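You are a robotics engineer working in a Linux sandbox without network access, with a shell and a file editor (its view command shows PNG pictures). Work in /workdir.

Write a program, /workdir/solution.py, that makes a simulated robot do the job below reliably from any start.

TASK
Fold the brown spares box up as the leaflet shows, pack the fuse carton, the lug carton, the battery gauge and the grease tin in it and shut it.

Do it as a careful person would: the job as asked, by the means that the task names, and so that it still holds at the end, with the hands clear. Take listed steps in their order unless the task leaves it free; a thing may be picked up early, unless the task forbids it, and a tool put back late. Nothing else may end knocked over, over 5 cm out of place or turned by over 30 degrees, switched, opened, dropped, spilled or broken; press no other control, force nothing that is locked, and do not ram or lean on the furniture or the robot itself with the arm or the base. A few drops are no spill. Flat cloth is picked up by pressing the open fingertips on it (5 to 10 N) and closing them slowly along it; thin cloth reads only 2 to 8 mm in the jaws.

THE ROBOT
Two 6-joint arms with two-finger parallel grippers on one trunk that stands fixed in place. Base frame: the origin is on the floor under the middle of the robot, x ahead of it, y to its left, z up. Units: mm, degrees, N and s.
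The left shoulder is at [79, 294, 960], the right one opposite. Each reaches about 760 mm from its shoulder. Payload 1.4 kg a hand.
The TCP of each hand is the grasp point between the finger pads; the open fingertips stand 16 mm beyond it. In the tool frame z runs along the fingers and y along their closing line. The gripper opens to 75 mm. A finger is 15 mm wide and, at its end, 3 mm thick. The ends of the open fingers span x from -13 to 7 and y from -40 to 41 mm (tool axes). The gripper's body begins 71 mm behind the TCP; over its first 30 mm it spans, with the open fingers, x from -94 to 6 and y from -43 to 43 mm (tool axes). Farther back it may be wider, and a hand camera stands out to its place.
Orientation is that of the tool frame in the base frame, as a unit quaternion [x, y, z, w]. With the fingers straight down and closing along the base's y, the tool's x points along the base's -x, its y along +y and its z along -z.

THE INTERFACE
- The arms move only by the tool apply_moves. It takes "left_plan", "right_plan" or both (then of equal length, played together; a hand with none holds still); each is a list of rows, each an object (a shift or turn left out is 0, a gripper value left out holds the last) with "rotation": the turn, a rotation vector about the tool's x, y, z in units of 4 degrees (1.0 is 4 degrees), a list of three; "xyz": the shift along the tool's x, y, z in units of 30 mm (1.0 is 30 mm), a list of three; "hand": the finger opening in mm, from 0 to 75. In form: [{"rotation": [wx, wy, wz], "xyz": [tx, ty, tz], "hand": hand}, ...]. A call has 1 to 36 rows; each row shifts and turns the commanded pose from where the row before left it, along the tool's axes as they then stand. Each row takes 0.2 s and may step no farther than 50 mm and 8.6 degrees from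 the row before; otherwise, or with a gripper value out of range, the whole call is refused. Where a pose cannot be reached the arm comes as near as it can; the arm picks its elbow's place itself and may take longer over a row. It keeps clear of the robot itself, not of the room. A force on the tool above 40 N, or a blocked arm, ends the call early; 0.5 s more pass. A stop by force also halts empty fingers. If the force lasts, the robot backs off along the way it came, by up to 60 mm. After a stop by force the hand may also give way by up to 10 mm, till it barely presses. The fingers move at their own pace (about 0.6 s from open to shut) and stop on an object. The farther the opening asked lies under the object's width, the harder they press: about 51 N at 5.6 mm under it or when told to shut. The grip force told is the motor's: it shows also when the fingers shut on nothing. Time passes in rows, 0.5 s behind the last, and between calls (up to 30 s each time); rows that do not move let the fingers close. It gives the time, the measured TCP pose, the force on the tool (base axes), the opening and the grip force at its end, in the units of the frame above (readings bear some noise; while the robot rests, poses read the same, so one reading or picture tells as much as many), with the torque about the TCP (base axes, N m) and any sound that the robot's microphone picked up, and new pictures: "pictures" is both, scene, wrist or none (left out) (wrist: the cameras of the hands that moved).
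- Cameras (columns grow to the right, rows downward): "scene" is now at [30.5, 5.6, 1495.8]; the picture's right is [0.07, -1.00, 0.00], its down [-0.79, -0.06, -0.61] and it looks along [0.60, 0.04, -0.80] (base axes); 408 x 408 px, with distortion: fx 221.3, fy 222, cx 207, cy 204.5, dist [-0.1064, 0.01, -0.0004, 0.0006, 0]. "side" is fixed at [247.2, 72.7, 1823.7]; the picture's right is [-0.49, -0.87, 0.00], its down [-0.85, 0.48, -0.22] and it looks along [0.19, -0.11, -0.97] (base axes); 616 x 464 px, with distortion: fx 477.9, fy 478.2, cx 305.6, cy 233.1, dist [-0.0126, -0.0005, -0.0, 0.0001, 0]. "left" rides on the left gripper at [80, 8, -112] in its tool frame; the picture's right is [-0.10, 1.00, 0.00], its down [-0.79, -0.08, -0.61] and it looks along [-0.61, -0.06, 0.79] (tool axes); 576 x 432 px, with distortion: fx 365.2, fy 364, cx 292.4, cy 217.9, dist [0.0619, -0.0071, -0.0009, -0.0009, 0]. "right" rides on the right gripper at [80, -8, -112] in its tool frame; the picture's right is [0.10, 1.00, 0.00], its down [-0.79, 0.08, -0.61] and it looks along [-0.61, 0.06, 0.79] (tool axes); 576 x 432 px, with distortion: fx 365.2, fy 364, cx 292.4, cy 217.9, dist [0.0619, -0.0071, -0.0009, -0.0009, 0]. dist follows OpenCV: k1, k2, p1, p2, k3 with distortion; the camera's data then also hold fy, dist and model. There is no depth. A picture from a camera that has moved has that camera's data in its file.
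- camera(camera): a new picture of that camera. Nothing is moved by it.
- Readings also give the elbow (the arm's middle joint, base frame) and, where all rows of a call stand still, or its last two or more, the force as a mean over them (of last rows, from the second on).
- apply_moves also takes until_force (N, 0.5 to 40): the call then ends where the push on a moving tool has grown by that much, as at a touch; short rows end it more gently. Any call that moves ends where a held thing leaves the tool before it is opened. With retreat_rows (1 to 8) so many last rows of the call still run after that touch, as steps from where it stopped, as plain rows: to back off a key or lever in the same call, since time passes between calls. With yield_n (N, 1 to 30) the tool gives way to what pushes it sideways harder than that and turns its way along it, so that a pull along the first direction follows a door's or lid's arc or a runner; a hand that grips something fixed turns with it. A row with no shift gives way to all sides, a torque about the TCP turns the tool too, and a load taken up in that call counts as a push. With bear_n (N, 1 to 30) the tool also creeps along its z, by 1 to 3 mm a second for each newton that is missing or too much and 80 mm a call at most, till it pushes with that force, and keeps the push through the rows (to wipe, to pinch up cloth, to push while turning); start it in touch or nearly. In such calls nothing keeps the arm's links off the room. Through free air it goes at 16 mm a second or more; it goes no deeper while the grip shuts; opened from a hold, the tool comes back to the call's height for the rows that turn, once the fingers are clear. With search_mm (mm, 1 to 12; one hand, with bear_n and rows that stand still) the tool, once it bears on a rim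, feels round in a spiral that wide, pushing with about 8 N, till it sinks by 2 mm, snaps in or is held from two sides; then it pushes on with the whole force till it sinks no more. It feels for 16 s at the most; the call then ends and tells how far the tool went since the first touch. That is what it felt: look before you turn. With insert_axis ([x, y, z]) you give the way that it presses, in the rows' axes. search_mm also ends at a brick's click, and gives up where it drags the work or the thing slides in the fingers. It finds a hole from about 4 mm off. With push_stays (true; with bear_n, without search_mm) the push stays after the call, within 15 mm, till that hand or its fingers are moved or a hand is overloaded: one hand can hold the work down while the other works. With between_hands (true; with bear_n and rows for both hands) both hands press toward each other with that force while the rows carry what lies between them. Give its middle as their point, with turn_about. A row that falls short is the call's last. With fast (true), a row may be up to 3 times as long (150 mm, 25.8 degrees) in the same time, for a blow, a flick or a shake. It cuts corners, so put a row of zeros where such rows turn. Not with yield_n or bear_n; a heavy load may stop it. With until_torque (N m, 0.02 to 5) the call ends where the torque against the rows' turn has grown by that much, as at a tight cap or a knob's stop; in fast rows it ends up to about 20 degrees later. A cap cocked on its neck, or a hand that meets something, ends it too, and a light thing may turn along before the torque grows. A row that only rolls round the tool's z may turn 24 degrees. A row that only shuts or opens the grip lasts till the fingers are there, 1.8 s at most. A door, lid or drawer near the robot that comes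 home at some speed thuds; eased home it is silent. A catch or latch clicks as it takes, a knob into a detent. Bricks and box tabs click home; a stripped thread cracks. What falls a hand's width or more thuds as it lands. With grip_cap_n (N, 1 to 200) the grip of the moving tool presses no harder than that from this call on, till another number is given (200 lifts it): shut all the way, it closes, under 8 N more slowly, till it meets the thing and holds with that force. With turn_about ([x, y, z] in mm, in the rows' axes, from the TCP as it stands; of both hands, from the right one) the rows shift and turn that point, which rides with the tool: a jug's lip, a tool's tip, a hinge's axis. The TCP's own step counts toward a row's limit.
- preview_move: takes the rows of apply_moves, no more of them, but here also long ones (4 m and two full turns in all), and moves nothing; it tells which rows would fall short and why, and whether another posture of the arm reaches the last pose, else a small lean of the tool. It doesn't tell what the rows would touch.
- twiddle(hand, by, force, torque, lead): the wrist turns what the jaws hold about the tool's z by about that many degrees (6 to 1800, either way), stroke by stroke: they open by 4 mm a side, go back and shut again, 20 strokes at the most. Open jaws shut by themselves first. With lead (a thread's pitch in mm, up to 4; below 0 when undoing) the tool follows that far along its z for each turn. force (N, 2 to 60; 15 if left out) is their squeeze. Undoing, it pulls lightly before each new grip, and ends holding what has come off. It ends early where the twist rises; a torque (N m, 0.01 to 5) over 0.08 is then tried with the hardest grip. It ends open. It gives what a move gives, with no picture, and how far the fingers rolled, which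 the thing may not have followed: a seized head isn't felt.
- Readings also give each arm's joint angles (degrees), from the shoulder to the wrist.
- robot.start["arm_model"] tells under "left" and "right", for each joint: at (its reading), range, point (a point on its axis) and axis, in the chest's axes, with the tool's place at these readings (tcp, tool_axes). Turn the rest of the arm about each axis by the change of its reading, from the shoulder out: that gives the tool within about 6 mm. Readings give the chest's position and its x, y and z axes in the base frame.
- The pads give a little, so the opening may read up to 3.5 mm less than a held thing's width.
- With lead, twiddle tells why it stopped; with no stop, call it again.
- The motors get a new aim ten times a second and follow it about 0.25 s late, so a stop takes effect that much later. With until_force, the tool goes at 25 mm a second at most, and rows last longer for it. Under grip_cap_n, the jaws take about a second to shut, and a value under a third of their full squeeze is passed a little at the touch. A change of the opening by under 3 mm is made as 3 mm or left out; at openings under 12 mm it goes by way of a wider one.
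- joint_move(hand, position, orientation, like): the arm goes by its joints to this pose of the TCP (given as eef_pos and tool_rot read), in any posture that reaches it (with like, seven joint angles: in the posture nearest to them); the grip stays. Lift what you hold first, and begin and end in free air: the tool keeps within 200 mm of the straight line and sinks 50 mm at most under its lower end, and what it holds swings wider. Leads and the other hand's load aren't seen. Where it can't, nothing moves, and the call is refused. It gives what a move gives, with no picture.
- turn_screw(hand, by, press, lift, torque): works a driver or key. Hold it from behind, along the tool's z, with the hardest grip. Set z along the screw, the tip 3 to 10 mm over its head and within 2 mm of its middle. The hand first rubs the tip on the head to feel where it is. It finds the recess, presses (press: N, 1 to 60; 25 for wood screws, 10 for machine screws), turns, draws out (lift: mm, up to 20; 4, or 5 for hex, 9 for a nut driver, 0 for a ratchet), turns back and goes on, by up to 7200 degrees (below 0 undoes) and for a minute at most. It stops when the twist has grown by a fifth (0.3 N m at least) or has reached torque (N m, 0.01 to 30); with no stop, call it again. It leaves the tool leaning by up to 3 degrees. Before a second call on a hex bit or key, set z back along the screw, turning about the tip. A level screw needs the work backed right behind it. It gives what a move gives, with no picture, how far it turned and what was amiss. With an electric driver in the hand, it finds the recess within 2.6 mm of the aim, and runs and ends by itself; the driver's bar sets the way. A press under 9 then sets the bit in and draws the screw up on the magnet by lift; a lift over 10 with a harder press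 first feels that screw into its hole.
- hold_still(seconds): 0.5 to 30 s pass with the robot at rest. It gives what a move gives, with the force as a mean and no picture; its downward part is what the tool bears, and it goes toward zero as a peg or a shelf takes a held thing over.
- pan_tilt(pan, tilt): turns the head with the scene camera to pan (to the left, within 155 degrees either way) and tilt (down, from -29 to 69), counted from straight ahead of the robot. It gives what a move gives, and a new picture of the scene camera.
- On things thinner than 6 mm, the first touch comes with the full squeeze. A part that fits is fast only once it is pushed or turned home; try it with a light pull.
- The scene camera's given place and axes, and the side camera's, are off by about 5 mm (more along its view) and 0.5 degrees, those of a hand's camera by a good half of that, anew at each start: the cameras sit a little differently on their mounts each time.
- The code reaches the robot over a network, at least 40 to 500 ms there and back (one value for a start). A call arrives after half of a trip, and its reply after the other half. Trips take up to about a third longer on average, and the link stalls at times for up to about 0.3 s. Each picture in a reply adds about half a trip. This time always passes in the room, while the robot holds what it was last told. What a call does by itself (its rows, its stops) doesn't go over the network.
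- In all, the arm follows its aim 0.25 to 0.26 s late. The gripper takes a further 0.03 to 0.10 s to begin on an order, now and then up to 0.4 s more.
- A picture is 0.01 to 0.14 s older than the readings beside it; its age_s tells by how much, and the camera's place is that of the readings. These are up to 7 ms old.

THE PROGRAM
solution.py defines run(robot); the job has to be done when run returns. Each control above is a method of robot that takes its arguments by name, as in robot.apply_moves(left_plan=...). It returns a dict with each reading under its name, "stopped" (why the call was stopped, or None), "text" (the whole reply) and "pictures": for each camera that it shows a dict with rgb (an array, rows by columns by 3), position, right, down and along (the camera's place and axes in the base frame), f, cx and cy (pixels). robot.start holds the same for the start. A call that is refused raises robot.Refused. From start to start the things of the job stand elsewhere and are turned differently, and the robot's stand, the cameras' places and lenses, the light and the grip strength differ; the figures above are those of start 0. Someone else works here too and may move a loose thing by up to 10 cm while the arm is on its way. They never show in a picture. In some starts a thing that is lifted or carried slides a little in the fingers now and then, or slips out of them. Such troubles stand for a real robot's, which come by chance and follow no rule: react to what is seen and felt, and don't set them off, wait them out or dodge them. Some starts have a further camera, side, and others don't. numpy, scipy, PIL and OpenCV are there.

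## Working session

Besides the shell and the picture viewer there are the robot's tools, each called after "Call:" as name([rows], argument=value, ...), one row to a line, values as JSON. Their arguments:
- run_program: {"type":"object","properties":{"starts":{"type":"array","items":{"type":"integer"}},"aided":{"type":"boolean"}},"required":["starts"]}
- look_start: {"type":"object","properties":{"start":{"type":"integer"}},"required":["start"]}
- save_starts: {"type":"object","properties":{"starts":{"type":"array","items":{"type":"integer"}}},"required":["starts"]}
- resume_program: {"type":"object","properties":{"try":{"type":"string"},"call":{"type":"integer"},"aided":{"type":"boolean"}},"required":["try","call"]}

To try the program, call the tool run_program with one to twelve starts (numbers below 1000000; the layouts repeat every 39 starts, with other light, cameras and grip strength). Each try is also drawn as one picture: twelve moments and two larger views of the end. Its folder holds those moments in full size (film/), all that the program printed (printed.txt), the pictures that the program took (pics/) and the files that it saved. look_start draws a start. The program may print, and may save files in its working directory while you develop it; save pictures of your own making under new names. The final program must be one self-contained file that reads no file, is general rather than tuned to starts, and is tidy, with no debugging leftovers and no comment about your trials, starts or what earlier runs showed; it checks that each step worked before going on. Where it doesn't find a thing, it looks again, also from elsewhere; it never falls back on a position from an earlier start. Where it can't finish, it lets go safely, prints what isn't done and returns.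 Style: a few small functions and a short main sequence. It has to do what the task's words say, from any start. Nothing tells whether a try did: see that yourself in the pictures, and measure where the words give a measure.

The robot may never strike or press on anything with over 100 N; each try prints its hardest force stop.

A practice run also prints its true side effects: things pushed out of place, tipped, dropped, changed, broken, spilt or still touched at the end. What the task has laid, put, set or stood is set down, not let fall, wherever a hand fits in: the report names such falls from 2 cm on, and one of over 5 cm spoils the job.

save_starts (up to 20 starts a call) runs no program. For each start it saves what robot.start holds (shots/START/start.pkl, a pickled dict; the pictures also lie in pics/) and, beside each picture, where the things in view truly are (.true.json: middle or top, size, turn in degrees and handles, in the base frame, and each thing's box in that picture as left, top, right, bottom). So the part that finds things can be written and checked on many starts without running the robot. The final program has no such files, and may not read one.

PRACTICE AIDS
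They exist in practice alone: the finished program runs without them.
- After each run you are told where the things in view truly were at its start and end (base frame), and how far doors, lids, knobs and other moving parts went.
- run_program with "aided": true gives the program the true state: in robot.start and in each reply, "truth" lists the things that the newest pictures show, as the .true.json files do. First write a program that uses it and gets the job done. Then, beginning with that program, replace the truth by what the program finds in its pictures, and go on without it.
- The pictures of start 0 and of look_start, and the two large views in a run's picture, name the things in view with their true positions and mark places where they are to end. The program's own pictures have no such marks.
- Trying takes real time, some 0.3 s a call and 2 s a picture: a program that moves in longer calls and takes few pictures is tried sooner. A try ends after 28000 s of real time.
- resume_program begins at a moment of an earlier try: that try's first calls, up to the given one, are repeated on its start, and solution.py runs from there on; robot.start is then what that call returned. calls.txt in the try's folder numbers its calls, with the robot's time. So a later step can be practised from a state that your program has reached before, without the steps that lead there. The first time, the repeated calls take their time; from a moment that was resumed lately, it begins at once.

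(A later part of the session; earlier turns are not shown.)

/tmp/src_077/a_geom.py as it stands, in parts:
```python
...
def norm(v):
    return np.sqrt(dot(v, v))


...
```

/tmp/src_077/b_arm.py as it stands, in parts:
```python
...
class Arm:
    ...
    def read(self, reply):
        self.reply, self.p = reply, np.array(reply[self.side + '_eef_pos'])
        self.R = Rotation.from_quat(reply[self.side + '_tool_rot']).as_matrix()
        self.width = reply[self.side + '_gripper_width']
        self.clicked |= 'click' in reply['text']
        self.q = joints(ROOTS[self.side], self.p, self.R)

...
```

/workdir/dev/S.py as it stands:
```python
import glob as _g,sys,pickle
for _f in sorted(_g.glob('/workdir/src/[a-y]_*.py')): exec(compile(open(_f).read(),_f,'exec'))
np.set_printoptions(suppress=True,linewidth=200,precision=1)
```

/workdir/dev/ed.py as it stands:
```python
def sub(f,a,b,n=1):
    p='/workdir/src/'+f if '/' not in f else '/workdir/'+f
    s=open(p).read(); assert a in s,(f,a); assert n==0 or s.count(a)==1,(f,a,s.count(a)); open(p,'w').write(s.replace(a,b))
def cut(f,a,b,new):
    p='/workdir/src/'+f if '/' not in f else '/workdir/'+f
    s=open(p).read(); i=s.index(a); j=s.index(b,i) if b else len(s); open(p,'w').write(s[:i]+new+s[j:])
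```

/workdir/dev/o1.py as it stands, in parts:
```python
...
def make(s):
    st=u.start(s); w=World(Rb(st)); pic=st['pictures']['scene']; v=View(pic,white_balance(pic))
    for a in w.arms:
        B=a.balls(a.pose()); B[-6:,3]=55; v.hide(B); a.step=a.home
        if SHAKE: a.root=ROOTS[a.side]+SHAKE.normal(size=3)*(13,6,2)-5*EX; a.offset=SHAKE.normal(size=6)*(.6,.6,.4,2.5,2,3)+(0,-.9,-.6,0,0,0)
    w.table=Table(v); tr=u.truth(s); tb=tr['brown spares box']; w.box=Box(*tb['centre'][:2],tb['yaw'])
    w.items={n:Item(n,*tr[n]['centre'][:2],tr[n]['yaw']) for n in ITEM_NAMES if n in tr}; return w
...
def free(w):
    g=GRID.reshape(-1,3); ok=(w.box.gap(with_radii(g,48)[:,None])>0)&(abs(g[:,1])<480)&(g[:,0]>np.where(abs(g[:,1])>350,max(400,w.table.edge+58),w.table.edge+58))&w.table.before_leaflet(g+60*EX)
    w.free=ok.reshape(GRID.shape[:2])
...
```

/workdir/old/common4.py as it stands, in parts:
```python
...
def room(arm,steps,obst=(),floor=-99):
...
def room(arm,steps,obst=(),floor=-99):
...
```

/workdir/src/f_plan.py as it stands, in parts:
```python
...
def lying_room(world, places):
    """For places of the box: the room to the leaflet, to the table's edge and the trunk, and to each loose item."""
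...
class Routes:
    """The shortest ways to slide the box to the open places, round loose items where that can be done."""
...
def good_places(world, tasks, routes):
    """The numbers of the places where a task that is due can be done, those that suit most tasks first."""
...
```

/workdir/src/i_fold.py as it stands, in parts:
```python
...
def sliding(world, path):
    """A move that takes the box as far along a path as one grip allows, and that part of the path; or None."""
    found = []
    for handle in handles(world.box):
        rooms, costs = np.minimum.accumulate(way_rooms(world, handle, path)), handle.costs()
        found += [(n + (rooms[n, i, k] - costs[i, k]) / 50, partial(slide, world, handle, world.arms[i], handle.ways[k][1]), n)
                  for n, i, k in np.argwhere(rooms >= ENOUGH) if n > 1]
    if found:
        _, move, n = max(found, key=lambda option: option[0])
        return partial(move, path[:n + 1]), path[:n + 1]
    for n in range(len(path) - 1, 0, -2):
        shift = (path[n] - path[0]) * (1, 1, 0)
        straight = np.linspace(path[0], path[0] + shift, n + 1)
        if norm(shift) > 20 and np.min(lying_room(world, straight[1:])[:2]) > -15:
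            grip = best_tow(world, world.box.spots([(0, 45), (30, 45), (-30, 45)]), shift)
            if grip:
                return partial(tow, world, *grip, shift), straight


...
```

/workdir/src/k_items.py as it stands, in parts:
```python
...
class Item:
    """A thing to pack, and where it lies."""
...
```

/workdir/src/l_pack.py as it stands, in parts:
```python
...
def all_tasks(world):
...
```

```bash
cd /workdir/dev && cat > x5.py <<'EOF'
exec(open('/workdir/dev/o1.py').read().split("if __name__")[0])
for s in (14,):
    w=make(s); tasks=all_tasks(w); w.items['fuse carton']=Item('fuse carton',544,448,0); free(w)
    for rep in range(3):
        r=Routes(w); print(len(r.places),[(*p[:2].round(),round(f)) for p,f in zip(r.places,np.minimum(r.far,9999))][:0])
        for k in good_places(w,tasks,r):
            path=r.path(k); print(' ',r.places[k],len(path),round(r.far[k]),sliding(w,path) is not None, np.min(lying_room(w,np.linspace(path[0],path[-1],8))[:2],0))
EOF
OMP_NUM_THREADS=1 python3 x5.py; cut -c1-200 /tmp/o1a.txt /tmp/o1b.txt | grep 'FAIL\|LOOP'
```

```text
61 []
  [382.7 210.8 143. ] 6 170 False [-28.1 -20.1 -12.1  -4.1   3.8  11.8  11.3   8.5]
  [342.7  10.8 143. ] 5 131 False [-28.1 -22.7 -17.4 -12.   -6.7  -1.4   4.    9.3]
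  [ 302.7 -109.2  143. ] 9 820 False [-28.1 -22.1 -16.2 -10.2  -4.3   1.7   7.6  16.9]
  [ 362.7 -309.2  143. ] 15 1898 False [-28.1 -38.4 -48.8 -50.7 -42.5   4.5  60.3  88.5]
  [ 282.7 -229.2  143. ] 12 1466 False [-28.1 -24.2 -20.4 -16.6  -9.4  18.2  22.   13.7]
  [ 442.7 -229.2  143. ] 14 2005 False [-28.1 -46.2 -64.2 -79.  -73.3 -66.5 -24.9  16.7]
  [382.7 210.8 143. ] 6 170 False [-28.1 -20.1 -12.1  -4.1   3.8  11.8  11.3   8.5]
  [342.7  10.8 143. ] 5 131 False [-28.1 -22.7 -17.4 -12.   -6.7  -1.4   4.    9.3]
  [ 302.7 -109.2  143. ] 9 820 False [-28.1 -22.1 -16.2 -10.2  -4.3   1.7   7.6  16.9]
  [ 362.7 -309.2  143. ] 15 1898 False [-28.1 -38.4 -48.8 -50.7 -42.5   4.5  60.3  88.5]
  [ 282.7 -229.2  143. ] 12 1466 False [-28.1 -24.2 -20.4 -16.6  -9.4  18.2  22.   13.7]
  [ 442.7 -229.2  143. ] 14 2005 False [-28.1 -46.2 -64.2 -79.  -73.3 -66.5 -24.9  16.7]
63 []
  [390.8 200.7 143. ] 6 155 False [-28.1 -21.6 -15.1  -8.7  -2.2   4.2  10.7  16.2]
  [330.8   0.7 143. ] 6 151 False [-28.1 -21.5 -14.9  -8.4  -1.8   4.7   7.2   4.9]
  [ 310.8 -119.3  143. ] 9 815 False [-28.1 -23.6 -19.2 -14.8 -10.3  -5.9  -1.5   6.3]
  [ 350.8 -279.3  143. ] 14 1705 False [-28.1 -35.6 -43.1 -47.3 -31.1 -13.5  38.7  81.8]
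  [390.8 160.7 143. ] 5 102 False [-28.1 -23.2 -18.4 -13.6  -8.7  -3.9   0.9   5.8]
  [330.8   0.7 143. ] 6 151 False [-28.1 -21.5 -14.9  -8.4  -1.8   4.7   7.2   4.9]
  [390.8 280.7 143. ] 8 452 False [-28.1 -18.4  -8.7   1.1  10.8  20.5  27.2  36.9]
  [ 310.8 -119.3  143. ] 9 815 False [-28.1 -23.6 -19.2 -14.8 -10.3  -5.9  -1.5   6.3]
  [ 350.8 -279.3  143. ] 14 1705 False [-28.1 -35.6 -43.1 -47.3 -31.1 -13.5  38.7  81.8]
56 []
  [346.3  -3.5 143. ] 6 271 False [-28.1 -23.8 -19.5 -15.2 -10.9  -6.7  -2.4   1.9]
  [406.3 236.5 143. ] 7 202 False [-28.1 -22.3 -16.5 -10.7  -4.9   0.9   6.7  12.5]
  [ 306.3 -123.5  143. ] 9 823 False [-28.1 -23.2 -18.3 -13.4  -8.5  -3.6   1.3  10.5]
  [ 326.3 -243.5  143. ] 13 1461 False [-28.1 -30.8 -33.5 -36.2 -25.  -14.6  15.2  57.2]
  [326.3 316.5 143. ] 10 816 False [-28.1  -8.1   3.6  -3.  -13.7 -14.5  -5.2  12.2]
  [386.3 156.5 143. ] 5 98 False [-28.1 -22.8 -17.5 -12.2  -6.9  -1.6   3.7   9. ]
  [346.3  -3.5 143. ] 6 271 False [-28.1 -23.8 -19.5 -15.2 -10.9  -6.7  -2.4   1.9]
  [386.3 276.5 143. ] 8 446 False [-28.1 -17.9  -7.7   2.4  12.6  18.3  22.3  30.9]
  [ 306.3 -123.5  143. ] 9 823 False [-28.1 -23.2 -18.3 -13.4  -8.5  -3.6   1.3  10.5]
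  [ 326.3 -243.5  143. ] 13 1461 False [-28.1 -30.8 -33.5 -36.2 -25.  -14.6  15.2  57.2]
  [ 446.3 -283.5  143. ] 16 2157 False [-28.1 -48.8 -69.6 -71.4 -78.9 -30.   18.9  22.2]
14 e190 3s nd0 (fus 544,448) FAIL lifting the right side
```

```bash
cd /workdir && cat > /tmp/e5.py <<'EOF'
import sys; sys.path.insert(0,'/workdir/dev')
from ed import *
sub('i_fold.py','''        if norm(shift) > 20 and np.min(lying_room(world, straight[1:])[:2]) > -15:''','''        room = np.minimum(*lying_room(world, straight)[:2])
        if norm(shift) > 20 and room[1:].min() > min(room[0], -15):''')
EOF
python3 /tmp/e5.py; for s in 41 42 45 47 49 51 53 54 55 56; do echo -n "$s: "; grep -o 'look_at \[[^]]*\] [0-9.]* [0-9.]*' runs/087_start$s/printed.txt | sed 's/look_at //; s/ 740.0//; s/  */ /g; s/\.\]/]/' | tr '\n' ';'; echo; grep -o 'packed \[[^]]*\] [0-9.]*' runs/087_start$s/printed.txt | sed 's/  */ /g' | tr '\n' ';'; echo;  done; cut -c1-200 /tmp/o1a.txt /tmp/o1b.txt | tail -32 | grep -v '^8 \|^1[0-6] \|^2[4-9] \|^3[01] '
```

```text
41: [-4. 1. 0] 1.00;[-4. 1. -2] 1.00;[ 1. -1. 2] 0.89;[ 1. -1. 1] 0.92;[ 0. 3. -4] 1.00;[-4. 2. 1] 1.00;[-3. 2. 0] 1.00;[-1. -2. 1] 0.88;[-3. 0. 0] 0.88;
packed [-4. 1. 0.] 1.00;packed [-2. -2. -1.] 0.98;packed [ 3. -3. 4.] 0.58;packed [ 2. -0. 0.] 0.66;
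42: [4. 2. 0] 0.82;[ 2. -5. 0] 0.80;[-1. 1. 0] 0.94;[-3. 1. -1] 1.00;[ 0. -7. 1] 732.0 0.96;[-4. 0. 0] 0.89;[-4. 11. 5] 0.77;[-1. -6. -1] 0.84;
packed [-2. -5. 0.] 0.97;packed [-2. -2. 0.] 0.89;packed [-0. -4. 3.] 0.41;packed [ 4. -5. 0.] 0.78;packed [ 3. 0. -1.] 0.83;
45: [ 2. -2. 0] 0.89;[-2. -2. -2] 0.92;[-3. -3. -5] 1.00;[-1. -1. 2] 1.00;[-2. -3. 0] 0.83;[ 0. -2. 1] 0.79;[-2. -4. 1] 0.84;
packed [-4. 0. -0.] 0.89;packed [-4. -1. -1.] 0.94;packed [ 3. -2. 0.] 0.75;packed [ 3. -3. -0.] 0.56;
47: 

49: [-6. 0. 4] 0.93;[-2. 1. 5] 1.00;[-4. 2. 2] 1.00;[-2. -3. 0] 0.88;[4. 1. 0] 736.0 0.93;
packed [-1. 1. 0.] 0.86;packed [-1. 4. -0.] 0.82;packed [2. 6. 0.] 0.72;packed [ 1. -5. 0.] 0.60;
51: [-2. 0. -1] 1.00;[-4. -0. 1] 0.99;[-2. -2. 1] 0.76;[-1. 0. 0] 0.87;
packed [0. 2. 0.] 0.94;packed [ 2. -1. -0.] 0.99;packed [ 0. 21. 2.] 0.40;packed [ 4. -1. 0.] 0.68;
53: [-3. 1. 0] 1.00;[-5. 3. -0] 1.00;[-4. -2. -0] 0.94;[-3. 1. 0] 1.00;[-2. 0. -0] 743.0 1.00;[-4. 2. 5] 1.00;[ 2. -3. 0] 728.0 0.99;
packed [-2. 1. 0.] 0.98;packed [-2. 5. -2.] 0.86;packed [ -1. -10. 0.] 1.00;packed [-1. -4. 1.] 0.96;packed [2. 8. 0.] 0.67;
54: [-1. -7. -3] 0.78;[-4. -7. -1] 0.82;[-4. -5. 0] 0.71;[-4. 0. -5] 1.00;[-1. 1. 1] 0.75;[-10. 0. 13] 0.96;[-3. 1. -0] 1.00;[-3. -0. 3] 1.00;[-6. -1. 0] 732.0 0.93;
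packed [-2. -3. -0.] 1.00;packed [ -2. -10. -2.] 0.53;packed [2. 3. 0.] 1.00;packed [0. 4. 0.] 0.67;
55: [14. 28. -4] 1.00;[-1. 0. 0] 1.00;[-1. 0. -1] 1.00;[-1. 2. 3] 1.00;[-2. 1. 2] 1.00;[-2. -1. -0] 0.90;[-1. 1. 0] 0.91;
packed [-0. 1. -1.] 0.91;packed [ 0. 1. -0.] 0.86;packed [-2. 3. 0.] 0.66;packed [-0. -4. 0.] 0.75;
56: [-0. 2. -3] 1.00;[ 1. 2. -3] 0.77;[-2. -4. 4] 0.73;[-2. 2. 0] 0.88;[-1. 1. 2] 1.00;[3. 3. 0] 732.0 0.93;
packed [ 4. 0. -2.] 0.78;packed [ 2. -10. 5.] 0.35;packed [1. 0. 1.] 0.84;packed [2. 3. 0.] 0.53;
17 e370 151s nd13 TPW.PWE.e.eE.TRP.PW.P..WT(bat 448,-448)TT.LUKK(lug 448,416)KKS
32 e322 99s nd7 (bat 544,-448)(gre 576,-352)TPW.PW.eEe.ETRPPW(lug 416,448).PW.LU(fus 448,288)KK.KKS
33 e326 52s nd6 (fus 416,448)(lug 512,384)TPW.PWE..eeETRPPW.P.WLUKKKKS
```

View /workdir/runs/087_start54/film.png

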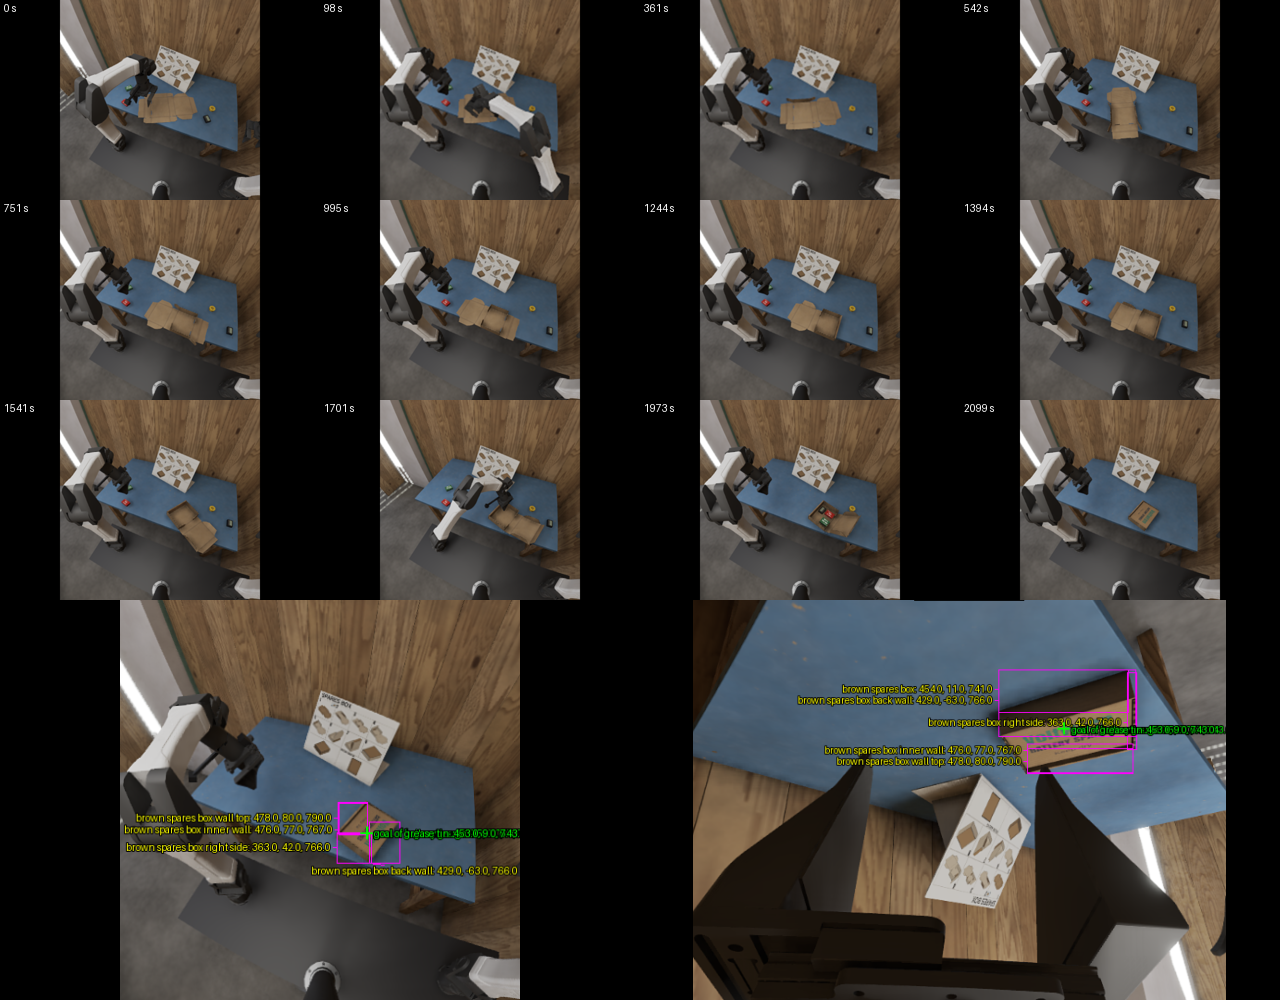

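```bash
cd /workdir; cat /tmp/o1a.txt | tail -30; echo; cat /tmp/o1b.txt | tail -30; wc -l src/*.py; ps aux | grep o1.py | head
```

```text
8 e238 89s nd5 (bat 416,-448)TPPWWE.ee.E.TRPPW.PWLUKKKKS
10 e282 58s nd7 TPW.PW.(fus 416,416).eEe.ETRPW.PW.PLUKK(lug 416,416)KKS
11 e230 129s nd5 PPW.WE.E(gre 480,384).eETR.PPPWW.LUKKKKS
12 e234 69s nd6 (gre 512,-448)TPPW(fus 416,448).WE.ee.ETRPPPW.W.LUKKKKS
13 e210 167s nd7 PPW(lug 512,448)(gre 416,-448)..WEE.ee.TRPPPW.WL.UKKKK.S
14 e190 3s nd0 (fus 544,448) FAIL lifting the right side
15 e326 72s nd7 (bat 416,-448)TPW..PWEE.eeTRPPW.P.WLUKK(lug 416,416).KKS
16 e290 153s nd9 (fus 480,448)(bat 448,-448)TPW.PWeE..e.ET.RPPW.PW.LUKK.KKS
17 e370 151s nd13 TPW.PWE.e.eE.TRP.PW.P..WT(bat 448,-448)TT.LUKK(lug 448,416)KKS

24 e314 97s nd8 (bat 416,-416)TPW.PWe.eE.E.TRPP.W.PW.LUKK(lug 416,448)KKS
25 e326 40s nd5 (bat 448,-448)TPW.PWE.eeETRPPW.P.WLUKKKKS
26 e322 76s nd7 (gre 512,-448)TPW(bat 608,-416)..PWE.EeeTRPPW.P.WLU(fus 416,352)K(lug 416,416)(bat 448,-288)K.KKS
27 e322 75s nd6 (fus 416,448)TPW.PWE.eE.ETRPPW.PW.LUKK(lug 416,448)KKS
28 e198 116s nd6 PW.PWE(gre 416,-448).Ee.eTRPPPW.WL..UKKK(bat 416,-416)KS
29 e274 108s nd8 (gre 416,-448)TPW.PW.eeE.ETRPPW.PW..L.UKKK(TOW bat 593,-176)(bat 416,-416)KS
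30 e226 93s nd6 PW.PWee.E(bat 416,-448).ET.RPPPW.W.LUKKKKS
31 e278 129s nd7 (bat 416,-448)(gre 416,-352)TPW.PWE.ee.ET.RPPW..PWLUKKKKS
32 e322 99s nd7 (bat 544,-448)(gre 576,-352)TPW.PW.eEe.ETRPPW(lug 416,448).PW.LU(fus 448,288)KK.KKS
33 e326 52s nd6 (fus 416,448)(lug 512,384)TPW.PWE..eeETRPPW.P.WLUKKKKS
   182 src/a_geom.py
   170 src/b_arm.py
   139 src/c_box.py
   205 src/d_see.py
   106 src/e_find.py
   190 src/f_plan.py
    56 src/g_move.py
    75 src/h_cal.py
   278 src/i_fold.py
   343 src/j_roll.py
    91 src/k_items.py
   183 src/l_pack.py
   179 src/m_work.py
    31 src/n_start.py
    15 src/z_main.py
  2243 total
agent    17250  0.0  0.0   4320  2668 ?        S    13:30   0:00 grep o1.py
```

```bash
cd /workdir; cat src/a_geom.py src/b_arm.py src/c_box.py; cat dev/build.py
```

```text
import itertools
import re
from contextlib import suppress
from copy import copy
from functools import partial

import cv2
import numpy as np
from scipy.optimize import least_squares
from scipy.sparse.csgraph import dijkstra
from scipy.spatial.transform import Rotation

# ---------------------------------------------------------------- geometry

TABLE = 740.0
EX, EY, EZ = np.eye(3)
ZERO = np.zeros(3)
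DOWN = np.diag([-1.0, 1.0, -1.0])


class Trouble(Exception):
    """A step that could not be done."""


def vec(*v):
    return np.array(v, float)


def norm(v):
    return np.sqrt(dot(v, v))


def unit(v):
    return v / (norm(v)[..., None] + 1e-12)


def dot(a, b):
    return np.einsum('...i,...i->...', a, b)


def cross(a, b):
    return a[..., (1, 2, 0)] * b[..., (2, 0, 1)] - a[..., (2, 0, 1)] * b[..., (1, 2, 0)]


def apply(R, v):
    return dot(R, np.asarray(v)[..., None, :])


def least(*values):
    return np.min(np.broadcast_arrays(*values), axis=0)


def sind(a):
    return np.sin(np.radians(a))


def cosd(a):
    return np.cos(np.radians(a))


def wrap(angle):
    return (angle + 180) % 360 - 180


def turned(w):
    """Rotation matrix of a rotation vector in degrees."""
    w = np.radians(np.asarray(w, float))
    if w.ndim == 1:
        return cv2.Rodrigues(w)[0]
    return Rotation.from_rotvec(w.reshape(-1, 3)).as_matrix().reshape(w.shape + (3,))


def turn_of(R):
    return np.degrees(Rotation.from_matrix(R).as_rotvec())


def frame(z, x):
    z = unit(np.asarray(z, float))
    x = unit(x - np.dot(x, z) * z)
    return np.c_[x, cross(z, x), z]


# ---------------------------------------------------------------- arm model
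# Joints: yaw, shoulder, elbow, wrist pitch, wrist yaw, roll (degrees, alike for both arms).
# These functions also take whole arrays of poses.

UPPER, FORE, CRANK = 263.9, 252.2, 13.8
LOWEST, HIGHEST = vec(-110, -60, 22, -88, -88, -118), vec(110, 118, 172, 88, 88, 118)
STIFFNESS = np.radians(vec(80, 80, 80, 10, 10, 10))
FRICTION = vec(.25, .83, .58, .43, .47, .4)
MASSES = np.triu(np.tile(vec(0, 1.47, .98, .47, .4, .65), (6, 1)))


def chain(root, q):
    """TCP place and axes, and each joint's place and axis."""
    yaw, lift, elbow, pitch, swing, roll = (q[..., i, None] for i in range(6))
    out, n = cosd(yaw) * EX + sind(yaw) * EY, cosd(yaw) * EY - sind(yaw) * EX
    upper, fore, d = (sind(a) * out + cosd(a) * EZ for a in (lift, lift + elbow - CRANK, lift + elbow + pitch))
    points = root + np.stack([0 * d, 20 * out, UPPER * upper, FORE * fore, 74 * d, 0 * d], -2).cumsum(-2)
    z, x0 = cosd(swing) * d + sind(swing) * n, cross(n, d)
    x = cosd(roll) * x0 + sind(roll) * cross(z, x0)
    return (points[..., 4, :] + 166 * z + 44.5 * x, np.stack([x, cross(z, x), z], -1), points,
            np.stack([EZ + 0 * n, n, n, n, -x0, z], -2))


def joints(root, p, R):
    """Joint angles for a TCP pose; out of reach, the elbow's angle goes on below its limit."""
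    x, z = R[..., 0], R[..., 2]
    w = p - 44.5 * x - 166 * z - root
    out = unit(w * (1, 1, 0))
    n = cross(EZ, out)
    d = unit(z - dot(z, n)[..., None] * n)
    r, h, x0 = dot(w - 74 * d, out) - 20, w[..., 2] - 74 * d[..., 2], cross(n, d)
    bend = (r * r + h * h - UPPER ** 2 - FORE ** 2) / (2 * UPPER * FORE)
    elbow = np.arccos(np.clip(bend, -1, 1)) - np.clip(bend - 1, 0, 1)
    lift = np.arctan2(r, h) - np.arctan2(FORE * np.sin(elbow), UPPER + FORE * np.cos(elbow))
    pitch = np.arctan2(dot(d, out), d[..., 2]) % (2 * np.pi)
    q = [np.arctan2(out[..., 1], out[..., 0]), lift, elbow, pitch - lift - elbow,
         np.arcsin(np.clip(dot(z, n), -1, 1)), np.arctan2(dot(x, cross(z, x0)), dot(x, x0))]
    return np.degrees(np.stack(q, -1)) + vec(0, 0, CRANK, -CRANK, 0, 0)


def joint_margin(q):
    return (np.minimum(q - LOWEST, HIGHEST - q) * vec(1, 1, .6, 1, 1, 1)).min(-1)


def weight_torque(links):
    _, R, P, axes = links
    centres = np.concatenate([P[..., :1, :], (P[..., 1:4, :] + P[..., 2:5, :]) / 2,
                              P[..., 4:, :] + vec(10, 75)[:, None] * R[..., None, :, 2]], -2)
    return 9.81e-3 * cross(MASSES @ centres - MASSES.sum(1)[:, None] * P, axes)[..., 2]


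def finger_balls():
    """One finger as balls (x, y outward from its pad, z, radius) in the tool frame."""
    balls = []
    for z, x0, x1, thick in ((13, -2, 3, 3), (0, -10, 3, 5), (-15, -19, 2, 8), (-32, -32, 0, 13),
                             (-48, -52, -2, 18), (-64, -84, -4, 22)):
        for x in np.linspace(x0, x1, max(2, int((x1 - x0) / 12) + 1)):
            r = thick * (1 - .6 * (x1 - x) / (x1 - x0 + 20)) / 2
            balls.append((x, r, z, r + 1))
    return np.array(balls)


FINGERS = np.vstack([finger_balls(), finger_balls() * vec(1, -1, 1, 1)])
PALM = np.array([(x, y, -82, 15) for x in (-82, -57, -32, -7) for y in (-32, 0, 32)]
                + [(-44.5, 0, z, 31) for z in (-110, -135, -160)]
                + [(80, 0, -112, 22), (50, 0, -114, 9), (25, 0, -115, 9), (0, 0, -116, 9), (-85, 0, -112, 20)])
HAND = np.vstack([FINGERS, PALM])
HAND_OUTLINE = np.array([(3, 2, 13, 3), (3, -2, 13, 3), (-82, 32, -82, 15), (-82, -32, -82, 15), (-7, 32, -82, 15),
                         (-7, -32, -82, 15), (80, 0, -112, 22)])


def with_radii(centres, radii):
    return np.concatenate([centres, np.broadcast_to(radii, centres.shape[:-1])[..., None]], -1)


def hand_balls(p, R, opening, hand=HAND):
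    spread = (np.sign(hand[:, 1]) * (hand[:, 2] > -70))[:, None] * EY * np.asarray(opening)[..., None, None] / 2
    return with_radii(p[..., None, :] + (hand[:, :3] + spread) @ np.swapaxes(R, -1, -2), hand[:, 3])


def arm_balls(links, opening, hand=HAND):
    """The hand, wrist and forearm as balls (x, y, z, radius)."""
    p, R, P, axes = links
    elbow, pitch, swing, m = P[..., 2, :], P[..., 3, :], P[..., 4, :], axes[..., 4, :]
    rest = [swing, swing + 40 * m, swing + 55 * m, pitch + 35 * m + (swing - pitch) / 3]
    rest += [pitch + (elbow - pitch) * t for t in ((0, .2, .4, .6, .8, 1) if hand is HAND else (0,))]
    radii = ([33, 33, 32, 28] + [38] * 6)[:len(rest)]
    return np.concatenate([hand_balls(p, R, opening, hand), with_radii(np.stack(rest, -2), radii)], -2)


def gap(balls, others):
    """How far each set of balls keeps from one other set."""
    a, b = balls[..., :3], others.reshape(-1, 4)
    far = np.sqrt(np.abs(dot(a, a)[..., None] + dot(b[:, :3], b[:, :3]) - 2 * a @ b[:, :3].T))
    return ((far - b[:, 3]).min(-1, initial=999) - balls[..., 3]).min(-1)


def trunk_gap(balls):
    ahead, over = np.maximum(balls[..., 0] - 160, 0), np.maximum(abs(balls[..., 2] - 875) - 25, 0)
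    return (np.hypot(ahead, over) - balls[..., 3]).min(-1)
# ---------------------------------------------------------------- arm control

TIP = vec(3, 0, 16)
FLEX = vec(0, .06, .2, .26, .25, .25)
BACKLASH = vec(.13, .07, .02, .05, .04, .07)
ROOTS = {'left': vec(60, 300, 960), 'right': vec(60, -300, 960)}
PARKED = {'left': vec(26, 1, 92, 79, -28, 64), 'right': vec(-26, 1, 92, 79, 28, -64)}
STILL = dict(xyz=[0, 0, 0])


class Step:
    """A true tool pose with its opening, and the force and moment (N m) that the tool is to exert there."""

    def __init__(self, p, R, opening, force=ZERO, moment=ZERO):
        self.p, self.R, self.opening, self.force, self.moment = self.parts = p, R, opening, force, moment

    def __getitem__(self, index):
        return Step(*(part[index] for part in self.parts))

    def tip(self, finger=0):
        """The end of one finger (-1 or 1 along the tool's y), or the middle between them."""
        return self.p + self.R @ (TIP + finger * (self.opening / 2 + HALF) * EY)

    def but(self, shift=ZERO, opening=None):
        """The step without its load, shifted or opened otherwise."""
        return Step(self.p + shift, self.R, self.opening if opening is None else opening)

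    def back(self, distance):
        """The step without its load, drawn back along the fingers."""
        return self.but(-distance * self.R[..., 2])

    def pushing(self, force, at=None, moment=ZERO):
        lever = ((self.tip() if at is None else at) - self.p) / 1000
        return Step(self.p, self.R, self.opening, self.force + force, self.moment + moment + cross(lever, force))


def stack(steps):
    return Step(*(np.array(part, float) for part in zip(*(step.parts for step in steps))))


def with_tip(point, R, opening, finger=0):
    return Step(point - Step(ZERO, R, opening).tip(finger), R, opening)


class Arm:
    """One arm, driven in true poses: its joint offsets, give and friction are allowed for."""

    def __init__(self, robot, side):
        self.robot, self.side, self.root = robot, side, ROOTS[side]
        self.offset, self.flex, self.mount = np.zeros(6), FLEX.copy(), np.zeros(6)
        self.droop, self.slack, self.clicked, self.taken = np.zeros(6), np.zeros(6), False, None
        self.home = Step(*chain(self.root, PARKED[side])[:2], 75)
        self.parked = self.balls(self.home, HAND_OUTLINE)[2:]
        self.read(robot.start)
        self.rebase()
        self.told, self.grip, self.gains, self.creep = min(self.width, 75.0), 0, 1, 0
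        view = View(robot.start['pictures'][side])
        self.camera = self.R.T @ view.R, self.R.T @ (view.t - self.p)

    def read(self, reply):
        self.reply, self.p = reply, np.array(reply[self.side + '_eef_pos'])
        self.R = Rotation.from_quat(reply[self.side + '_tool_rot']).as_matrix()
        self.width = reply[self.side + '_gripper_width']
        self.clicked |= 'click' in reply['text']
        self.q = joints(ROOTS[self.side], self.p, self.R)

    def rebase(self):
        """Carry on from the measured pose, as the robot does after a stop."""
        self.sent, self.aim, self.wish, self.torque = (self.p, self.R), self.q, self.q, np.zeros(6)
        self.step = self.pose()

    def joint_error(self, q, torque, slack):
        load = weight_torque(chain(ZERO, q)) - .55 * torque
        return self.offset + self.flex * load + .07 * np.tanh(load / .1) - BACKLASH * slack

    def pose(self):
        return Step(*chain(self.root, self.q + self.joint_error(self.q, self.torque, self.slack))[:2], self.width)

    def angles(self, step):
        return joints(self.root, step.p, step.R)

    def load(self, step):
        p, _, points, axes = chain(self.root, self.angles(step))
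        return dot(axes, cross(p[..., None, :] - points, step.force[..., None, :]) / 1000 + step.moment[..., None, :])

    def aims(self, step):
        """The joint angles that the motors are told for a step."""
        q, torque = self.angles(step), self.load(step)
        return q - self.joint_error(q, torque, 0) + torque / STIFFNESS

    def balls(self, step, hand=HAND):
        return arm_balls(chain(self.root, self.angles(step)), step.opening, hand)

    def aimed_balls(self, step):
        """Where the robot believes that it is sending the arm."""
        return arm_balls(chain(ROOTS[self.side], self.aims(step)), step.opening)

    def rows(self, q, torque, opening, fast):
        """Rows that bring the true joint angles to q while the joints exert this torque."""
        wish = q - self.joint_error(q, torque, 0)
        aim = wish + torque / STIFFNESS
        self.slack = np.clip(self.slack + (aim - self.aim) / .1, -1, 1)
        self.aim, self.torque, self.wish = aim, torque, wish + BACKLASH * self.slack
        told = np.clip(aim + (FRICTION + BACKLASH) * self.slack - self.droop, LOWEST + .5, HIGHEST - .5)
        (p0, R0), (p, R) = self.sent, chain(ROOTS[self.side], told)[:2]
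        self.sent, w = (p, R), turn_of(R0.T @ R)
        if self.grip:
            self.told = 0.0
        elif abs(opening - self.told) >= 3.05:
            self.told = float(np.clip(opening, 0, 75))
        n = int(max(norm(p - p0) / 48, norm(w) / 8.4) / (3 if fast else 1)) + 1
        return [dict(xyz=((R0 @ turned(w * i / n)).T @ (p - p0) / n / 30).tolist(), rotation=(w / n / 4).tolist(),
                     hand=self.told) for i in range(n)]

    def plan(self, step, pace):
        """Rows along a straight line to a step; pace is in mm a row."""
        a, self.step, rows = self.step, step, []
        w, t0, t1 = turn_of(step.R @ a.R.T), self.torque, self.load(step)
        n = int(max(norm(step.tip() - a.tip()), 4.5 * norm(w), 3 * abs(t1 - t0).max()) / pace) + 1
        for s in np.arange(1, n + 1) / n:
            between = with_tip(a.tip() + s * (step.tip() - a.tip()), turned(s * w) @ a.R, 0)
            rows += self.rows(self.angles(between), t0 + s * (t1 - t0), a.opening + s * (step.opening - a.opening), pace > 48)
        return rows

    def go(self, *steps, pace=12):
        play({self: steps}, pace)

    def wait(self, rows=4):
        self.go(*[self.step] * rows)


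def send(plans, fast=False):
    """Play rows for one or both arms and let them come to rest; gives the row at which card left the jaws, if any."""
    robot, count = next(iter(plans)).robot, max(map(len, plans.values())) + 2
    for i in range(0, count, 36):
        n = min(36, count - i)
        rows = {arm.side + '_plan': (r[i:i + n] + [STILL] * n)[:n] for arm, r in plans.items()}
        try:
            reply = robot.apply_moves(pictures='none', grip_cap_n=max(arm.grip for arm in plans) or 200, fast=fast, **rows)
            ended = reply['stopped'] or 'out of reach' in reply['text'] and 'out of reach'
        except robot.Refused as refusal:
            reply, ended = robot.hold_still(seconds=.5), str(refusal)
        for arm in next(iter(plans)).pair:
            arm.read(reply)
            if ended:
                arm.rebase()
        slipped = ended and re.search(r'row (\d+).*left the tool', ended)
        if slipped:
            return i + int(slipped[1])
        if ended:
            raise Trouble('a move was cut short: ' + ended)


def play(paths, pace=12):
    """Move arms through their steps, in time with each other."""
    for _ in range(3):
        plans, ends = {arm: [] for arm in paths}, []
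        for steps in zip(*paths.values()):
            for arm, step in zip(paths, steps):
                plans[arm] += arm.plan(step, pace)
            ends.append(max(map(len, plans.values())))
            for rows in plans.values():
                rows += [STILL] * (ends[-1] - len(rows))
        held = {other: other.step for other in arm.pair if other not in paths}
        stop = send(plans, pace > 48)
        if not stop:
            return
        for other, step in held.items():
            send({other: other.plan(step, 6)})
        paths = {arm: steps[np.searchsorted(ends[:-1], stop):] for arm, steps in paths.items()}
# ---------------------------------------------------------------- the box
# Box frame: origin on the table under the middle of the base, lid toward +y, front wall toward -y.

HALF = 1.5


def make_panels():
    """name: (parent, hinge point, hinge axis, outline when flat)"""
    def both(*pts):
        return list(pts) + [(-x, y) for x, y in pts[::-1]]
    panels = {'base': (None, (0, 0), (1, 0), both((96.5, -76.5), (96.5, 76.5))),
              'front': ('base', (0, -76.5), (-1, 0), both((96.5, -124.7), (96.5, -76.5))),
              'top': ('front', (0, -124.7), (-1, 0), both((92.9, -131.4), (92.9, -124.7))),
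              'inner': ('top', (0, -131.4), (-1, 0), both((90, -178), (92.8, -131.4))),
              'back': ('base', (0, 76.5), (1, 0), both((96, 76.5), (96, 124.6))),
              'lid': ('back', (0, 124.6), (1, 0), both((92, 124.6), (92, 267.6))),
              'flap': ('lid', (0, 267.6), (1, 0), both((86, 267.6), (75, 307)))}
    for s in (1, -1):
        for name, parent, hinge, axis, outline in (
                ('side', 'base', (96.5, 0), (0, -s), [(96.5, -73.3), (144.5, -73.3), (144.5, 73.3), (96.5, 73.3)]),
                ('front ear', ('side', s), (120, -73.3), (-1, 0),
                 [(99.5, -133.5), (132, -133.5), (142.5, -115), (142.5, -73.3), (99.5, -73.3)]),
                ('back ear', ('side', s), (120, 73.3), (1, 0),
                 [(99.5, 73.3), (142.5, 73.3), (142.5, 109), (132, 127.5), (99.5, 127.5)]),
                ('wing', 'lid', (92, 211), (0, -s),
                 [(92, 130.5), (103.5, 135.5), (115, 146), (124.3, 160.8), (131, 176), (131, 246), (92, 260)])):
            panels[name, s] = (parent, (s * hinge[0], hinge[1]), axis, [(s * x, y) for x, y in outline[::s]])
    return {name: (parent, vec(*hinge, HALF), vec(*axis, 0), np.array([(x, y, HALF) for x, y in outline]))
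            for name, (parent, hinge, axis, outline) in panels.items()}


PANELS = make_panels()
AREAS = {name: cv2.contourArea(panel[3][:, :2].astype(np.float32)) for name, panel in PANELS.items()}


def lineage(name):
    """A panel and those that it hangs on."""
    return [name] + lineage(PANELS[name][0]) if name else []


def title(name):
    return name if isinstance(name, str) else ('right ' if name[1] > 0 else 'left ') + name[0]


def make_edges(step=4):
    """Points along the panels' edges (panel number, place, way out), and the lines that bound each panel."""
    found, bounds = [], np.tile(vec(0, 0, -1), (len(PANELS), 7, 1))
    for k, (name, (_, _, _, outline)) in enumerate(PANELS.items()):
        for i, (a, b) in enumerate(zip(outline, np.roll(outline, -1, 0))):
            out, n = unit(cross(b - a, EZ)), max(1, int((norm(b - a) - 3) / step))
            bounds[k, i] = *out[:2], -out @ a
            for p in a + unit(b - a) * (1.5 + (np.arange(n)[:, None] + .5) / n * (norm(b - a) - 3)):
                tab = abs(abs(p[0]) - 52.5) if name == 'inner' and i == 3 else 99
                if not 15.5 < tab < 19.5:
                    found.append((k, *(p + out * 2.7 * (tab < 16)), *out))
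    for s in (1, -1):
        for x in np.arange(37, 70, step):
            found += [(0, s * x, -73.5, HALF, 0, 1, 0), (0, s * x, -68.5, HALF, 0, -1, 0)]
        found += [(0, s * 34, -71, HALF, s, 0, 0), (0, s * 72, -71, HALF, -s, 0, 0)]
    found = np.array(found)
    return found[:, 0].astype(int), found[:, 1:4], found[:, 4:], bounds


EDGE_PANEL, EDGE_AT, EDGE_OUT, BOUNDS = make_edges()


class Box:
    """Where the box lies and how far each crease is folded (degrees)."""

    def __init__(self, x, y, yaw, angles=()):
        self.x, self.y, self.yaw = self.place = x, y, yaw
        self.t, self.R = vec(x, y, TABLE), turned(yaw * EZ)
        self.angles = {**dict.fromkeys(PANELS, 0), **dict(angles)}
        self.frames = {None: (self.R, self.t)}
        for name, (parent, hinge, axis, _) in PANELS.items():
            Q, (R, t) = turned(axis * self.angles[name]), self.frames[parent]
            self.frames[name] = (R @ Q, t + R @ (hinge - Q @ hinge))
        del self.frames[None]
        self.turns, self.shifts = map(np.array, zip(*self.frames.values()))

    def moved(self, x, y, yaw):
        return Box(x, y, yaw, self.angles)

    def bent(self, angles):
        return Box(*self.place, {**self.angles, **angles})

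    def at(self, x, y, z=0, panel='base'):
        """Where a point of the flat blank now is."""
        R, t = self.frames[panel]
        return t + R @ vec(x, y, z)

    def spots(self, places):
        """Points on top of the base, or of what lies on it."""
        return np.array([self.at(*place) + 2 * HALF * EZ for place in places])

    def way(self, x, y, z=0, panel='base'):
        return self.frames[panel][0] @ vec(x, y, z)

    def outline(self, name):
        R, t = self.frames[name]
        return PANELS[name][3] @ R.T + t

    def flat(self):
        """The panels that lie on the table."""
        return [name for name in PANELS if self.outline(name)[:, 2].max() < TABLE + 9]

    def corners(self):
        return np.vstack([self.outline(name) for name in PANELS])

    def edges(self):
        R = self.turns[EDGE_PANEL]
        return apply(R, EDGE_AT) + self.shifts[EDGE_PANEL], apply(R, EDGE_OUT), R[:, :, 2]

    def beyond(self, eye, points):
        """How far behind each point the line of sight first meets card."""
        origin, rays = (eye - self.shifts)[:, None] @ self.turns, unit(points - eye) @ self.turns
        far = (HALF - origin[..., 2]) / (rays[..., 2] + 1e-12)
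        hit = (origin + far[..., None] * rays) * (1, 1, 0) + EZ
        inside = ((BOUNDS @ hit.swapaxes(1, 2)).max(1) < 0) & (far > 0)
        inside[0] &= (abs(abs(hit[0, :, 0]) - 53) > 19) | (abs(hit[0, :, 1] + 71) > 2.5)
        return np.where(inside, far, np.inf).min(0) - norm(points - eye)

    def contours(self, eye, table_edge=-np.inf):
        """Which edge points are seen against the table, and which against the floor or other card."""
        P, out, _ = self.edges()
        behind = np.minimum(self.beyond(eye, P + 2 * out), self.beyond(eye, P + 4 * out))
        shown = (self.beyond(eye, P - 2 * out) > -2) & (behind > 8)
        on_table = eye[0] + (P[:, 0] - eye[0]) * (eye[2] - TABLE) / (eye[2] - P[:, 2]) > table_edge
        return shown & (behind == np.inf) & on_table, shown & ((behind < np.inf) | ~on_table)

    def gap(self, balls, skip=()):
        """How far each set of balls (x, y, z, radius) keeps from the card."""
        found = np.full(balls.shape[:-2], 999.)
        for name, (R, t) in self.frames.items():
            if name not in skip:
                outline, flat = PANELS[name][3], (balls[..., :3] - t) @ R
                far = norm(flat - flat.clip(outline.min(0), outline.max(0)))
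                found = np.minimum(found, (far - balls[..., 3]).min(-1, initial=999) - HALF)
        return found
import glob,sys
parts=[open(f).read().strip('\n') for f in sorted(glob.glob('/workdir/src/[a-y]_*.py'))]
parts+=[open(f).read().strip('\n') for f in (['/workdir/dev/common.py',sys.argv[1]] if len(sys.argv)>1 else ['/workdir/src/z_main.py'])]
open('/workdir/solution.py','w').write('\n\n\n'.join(parts)+'\n')
```

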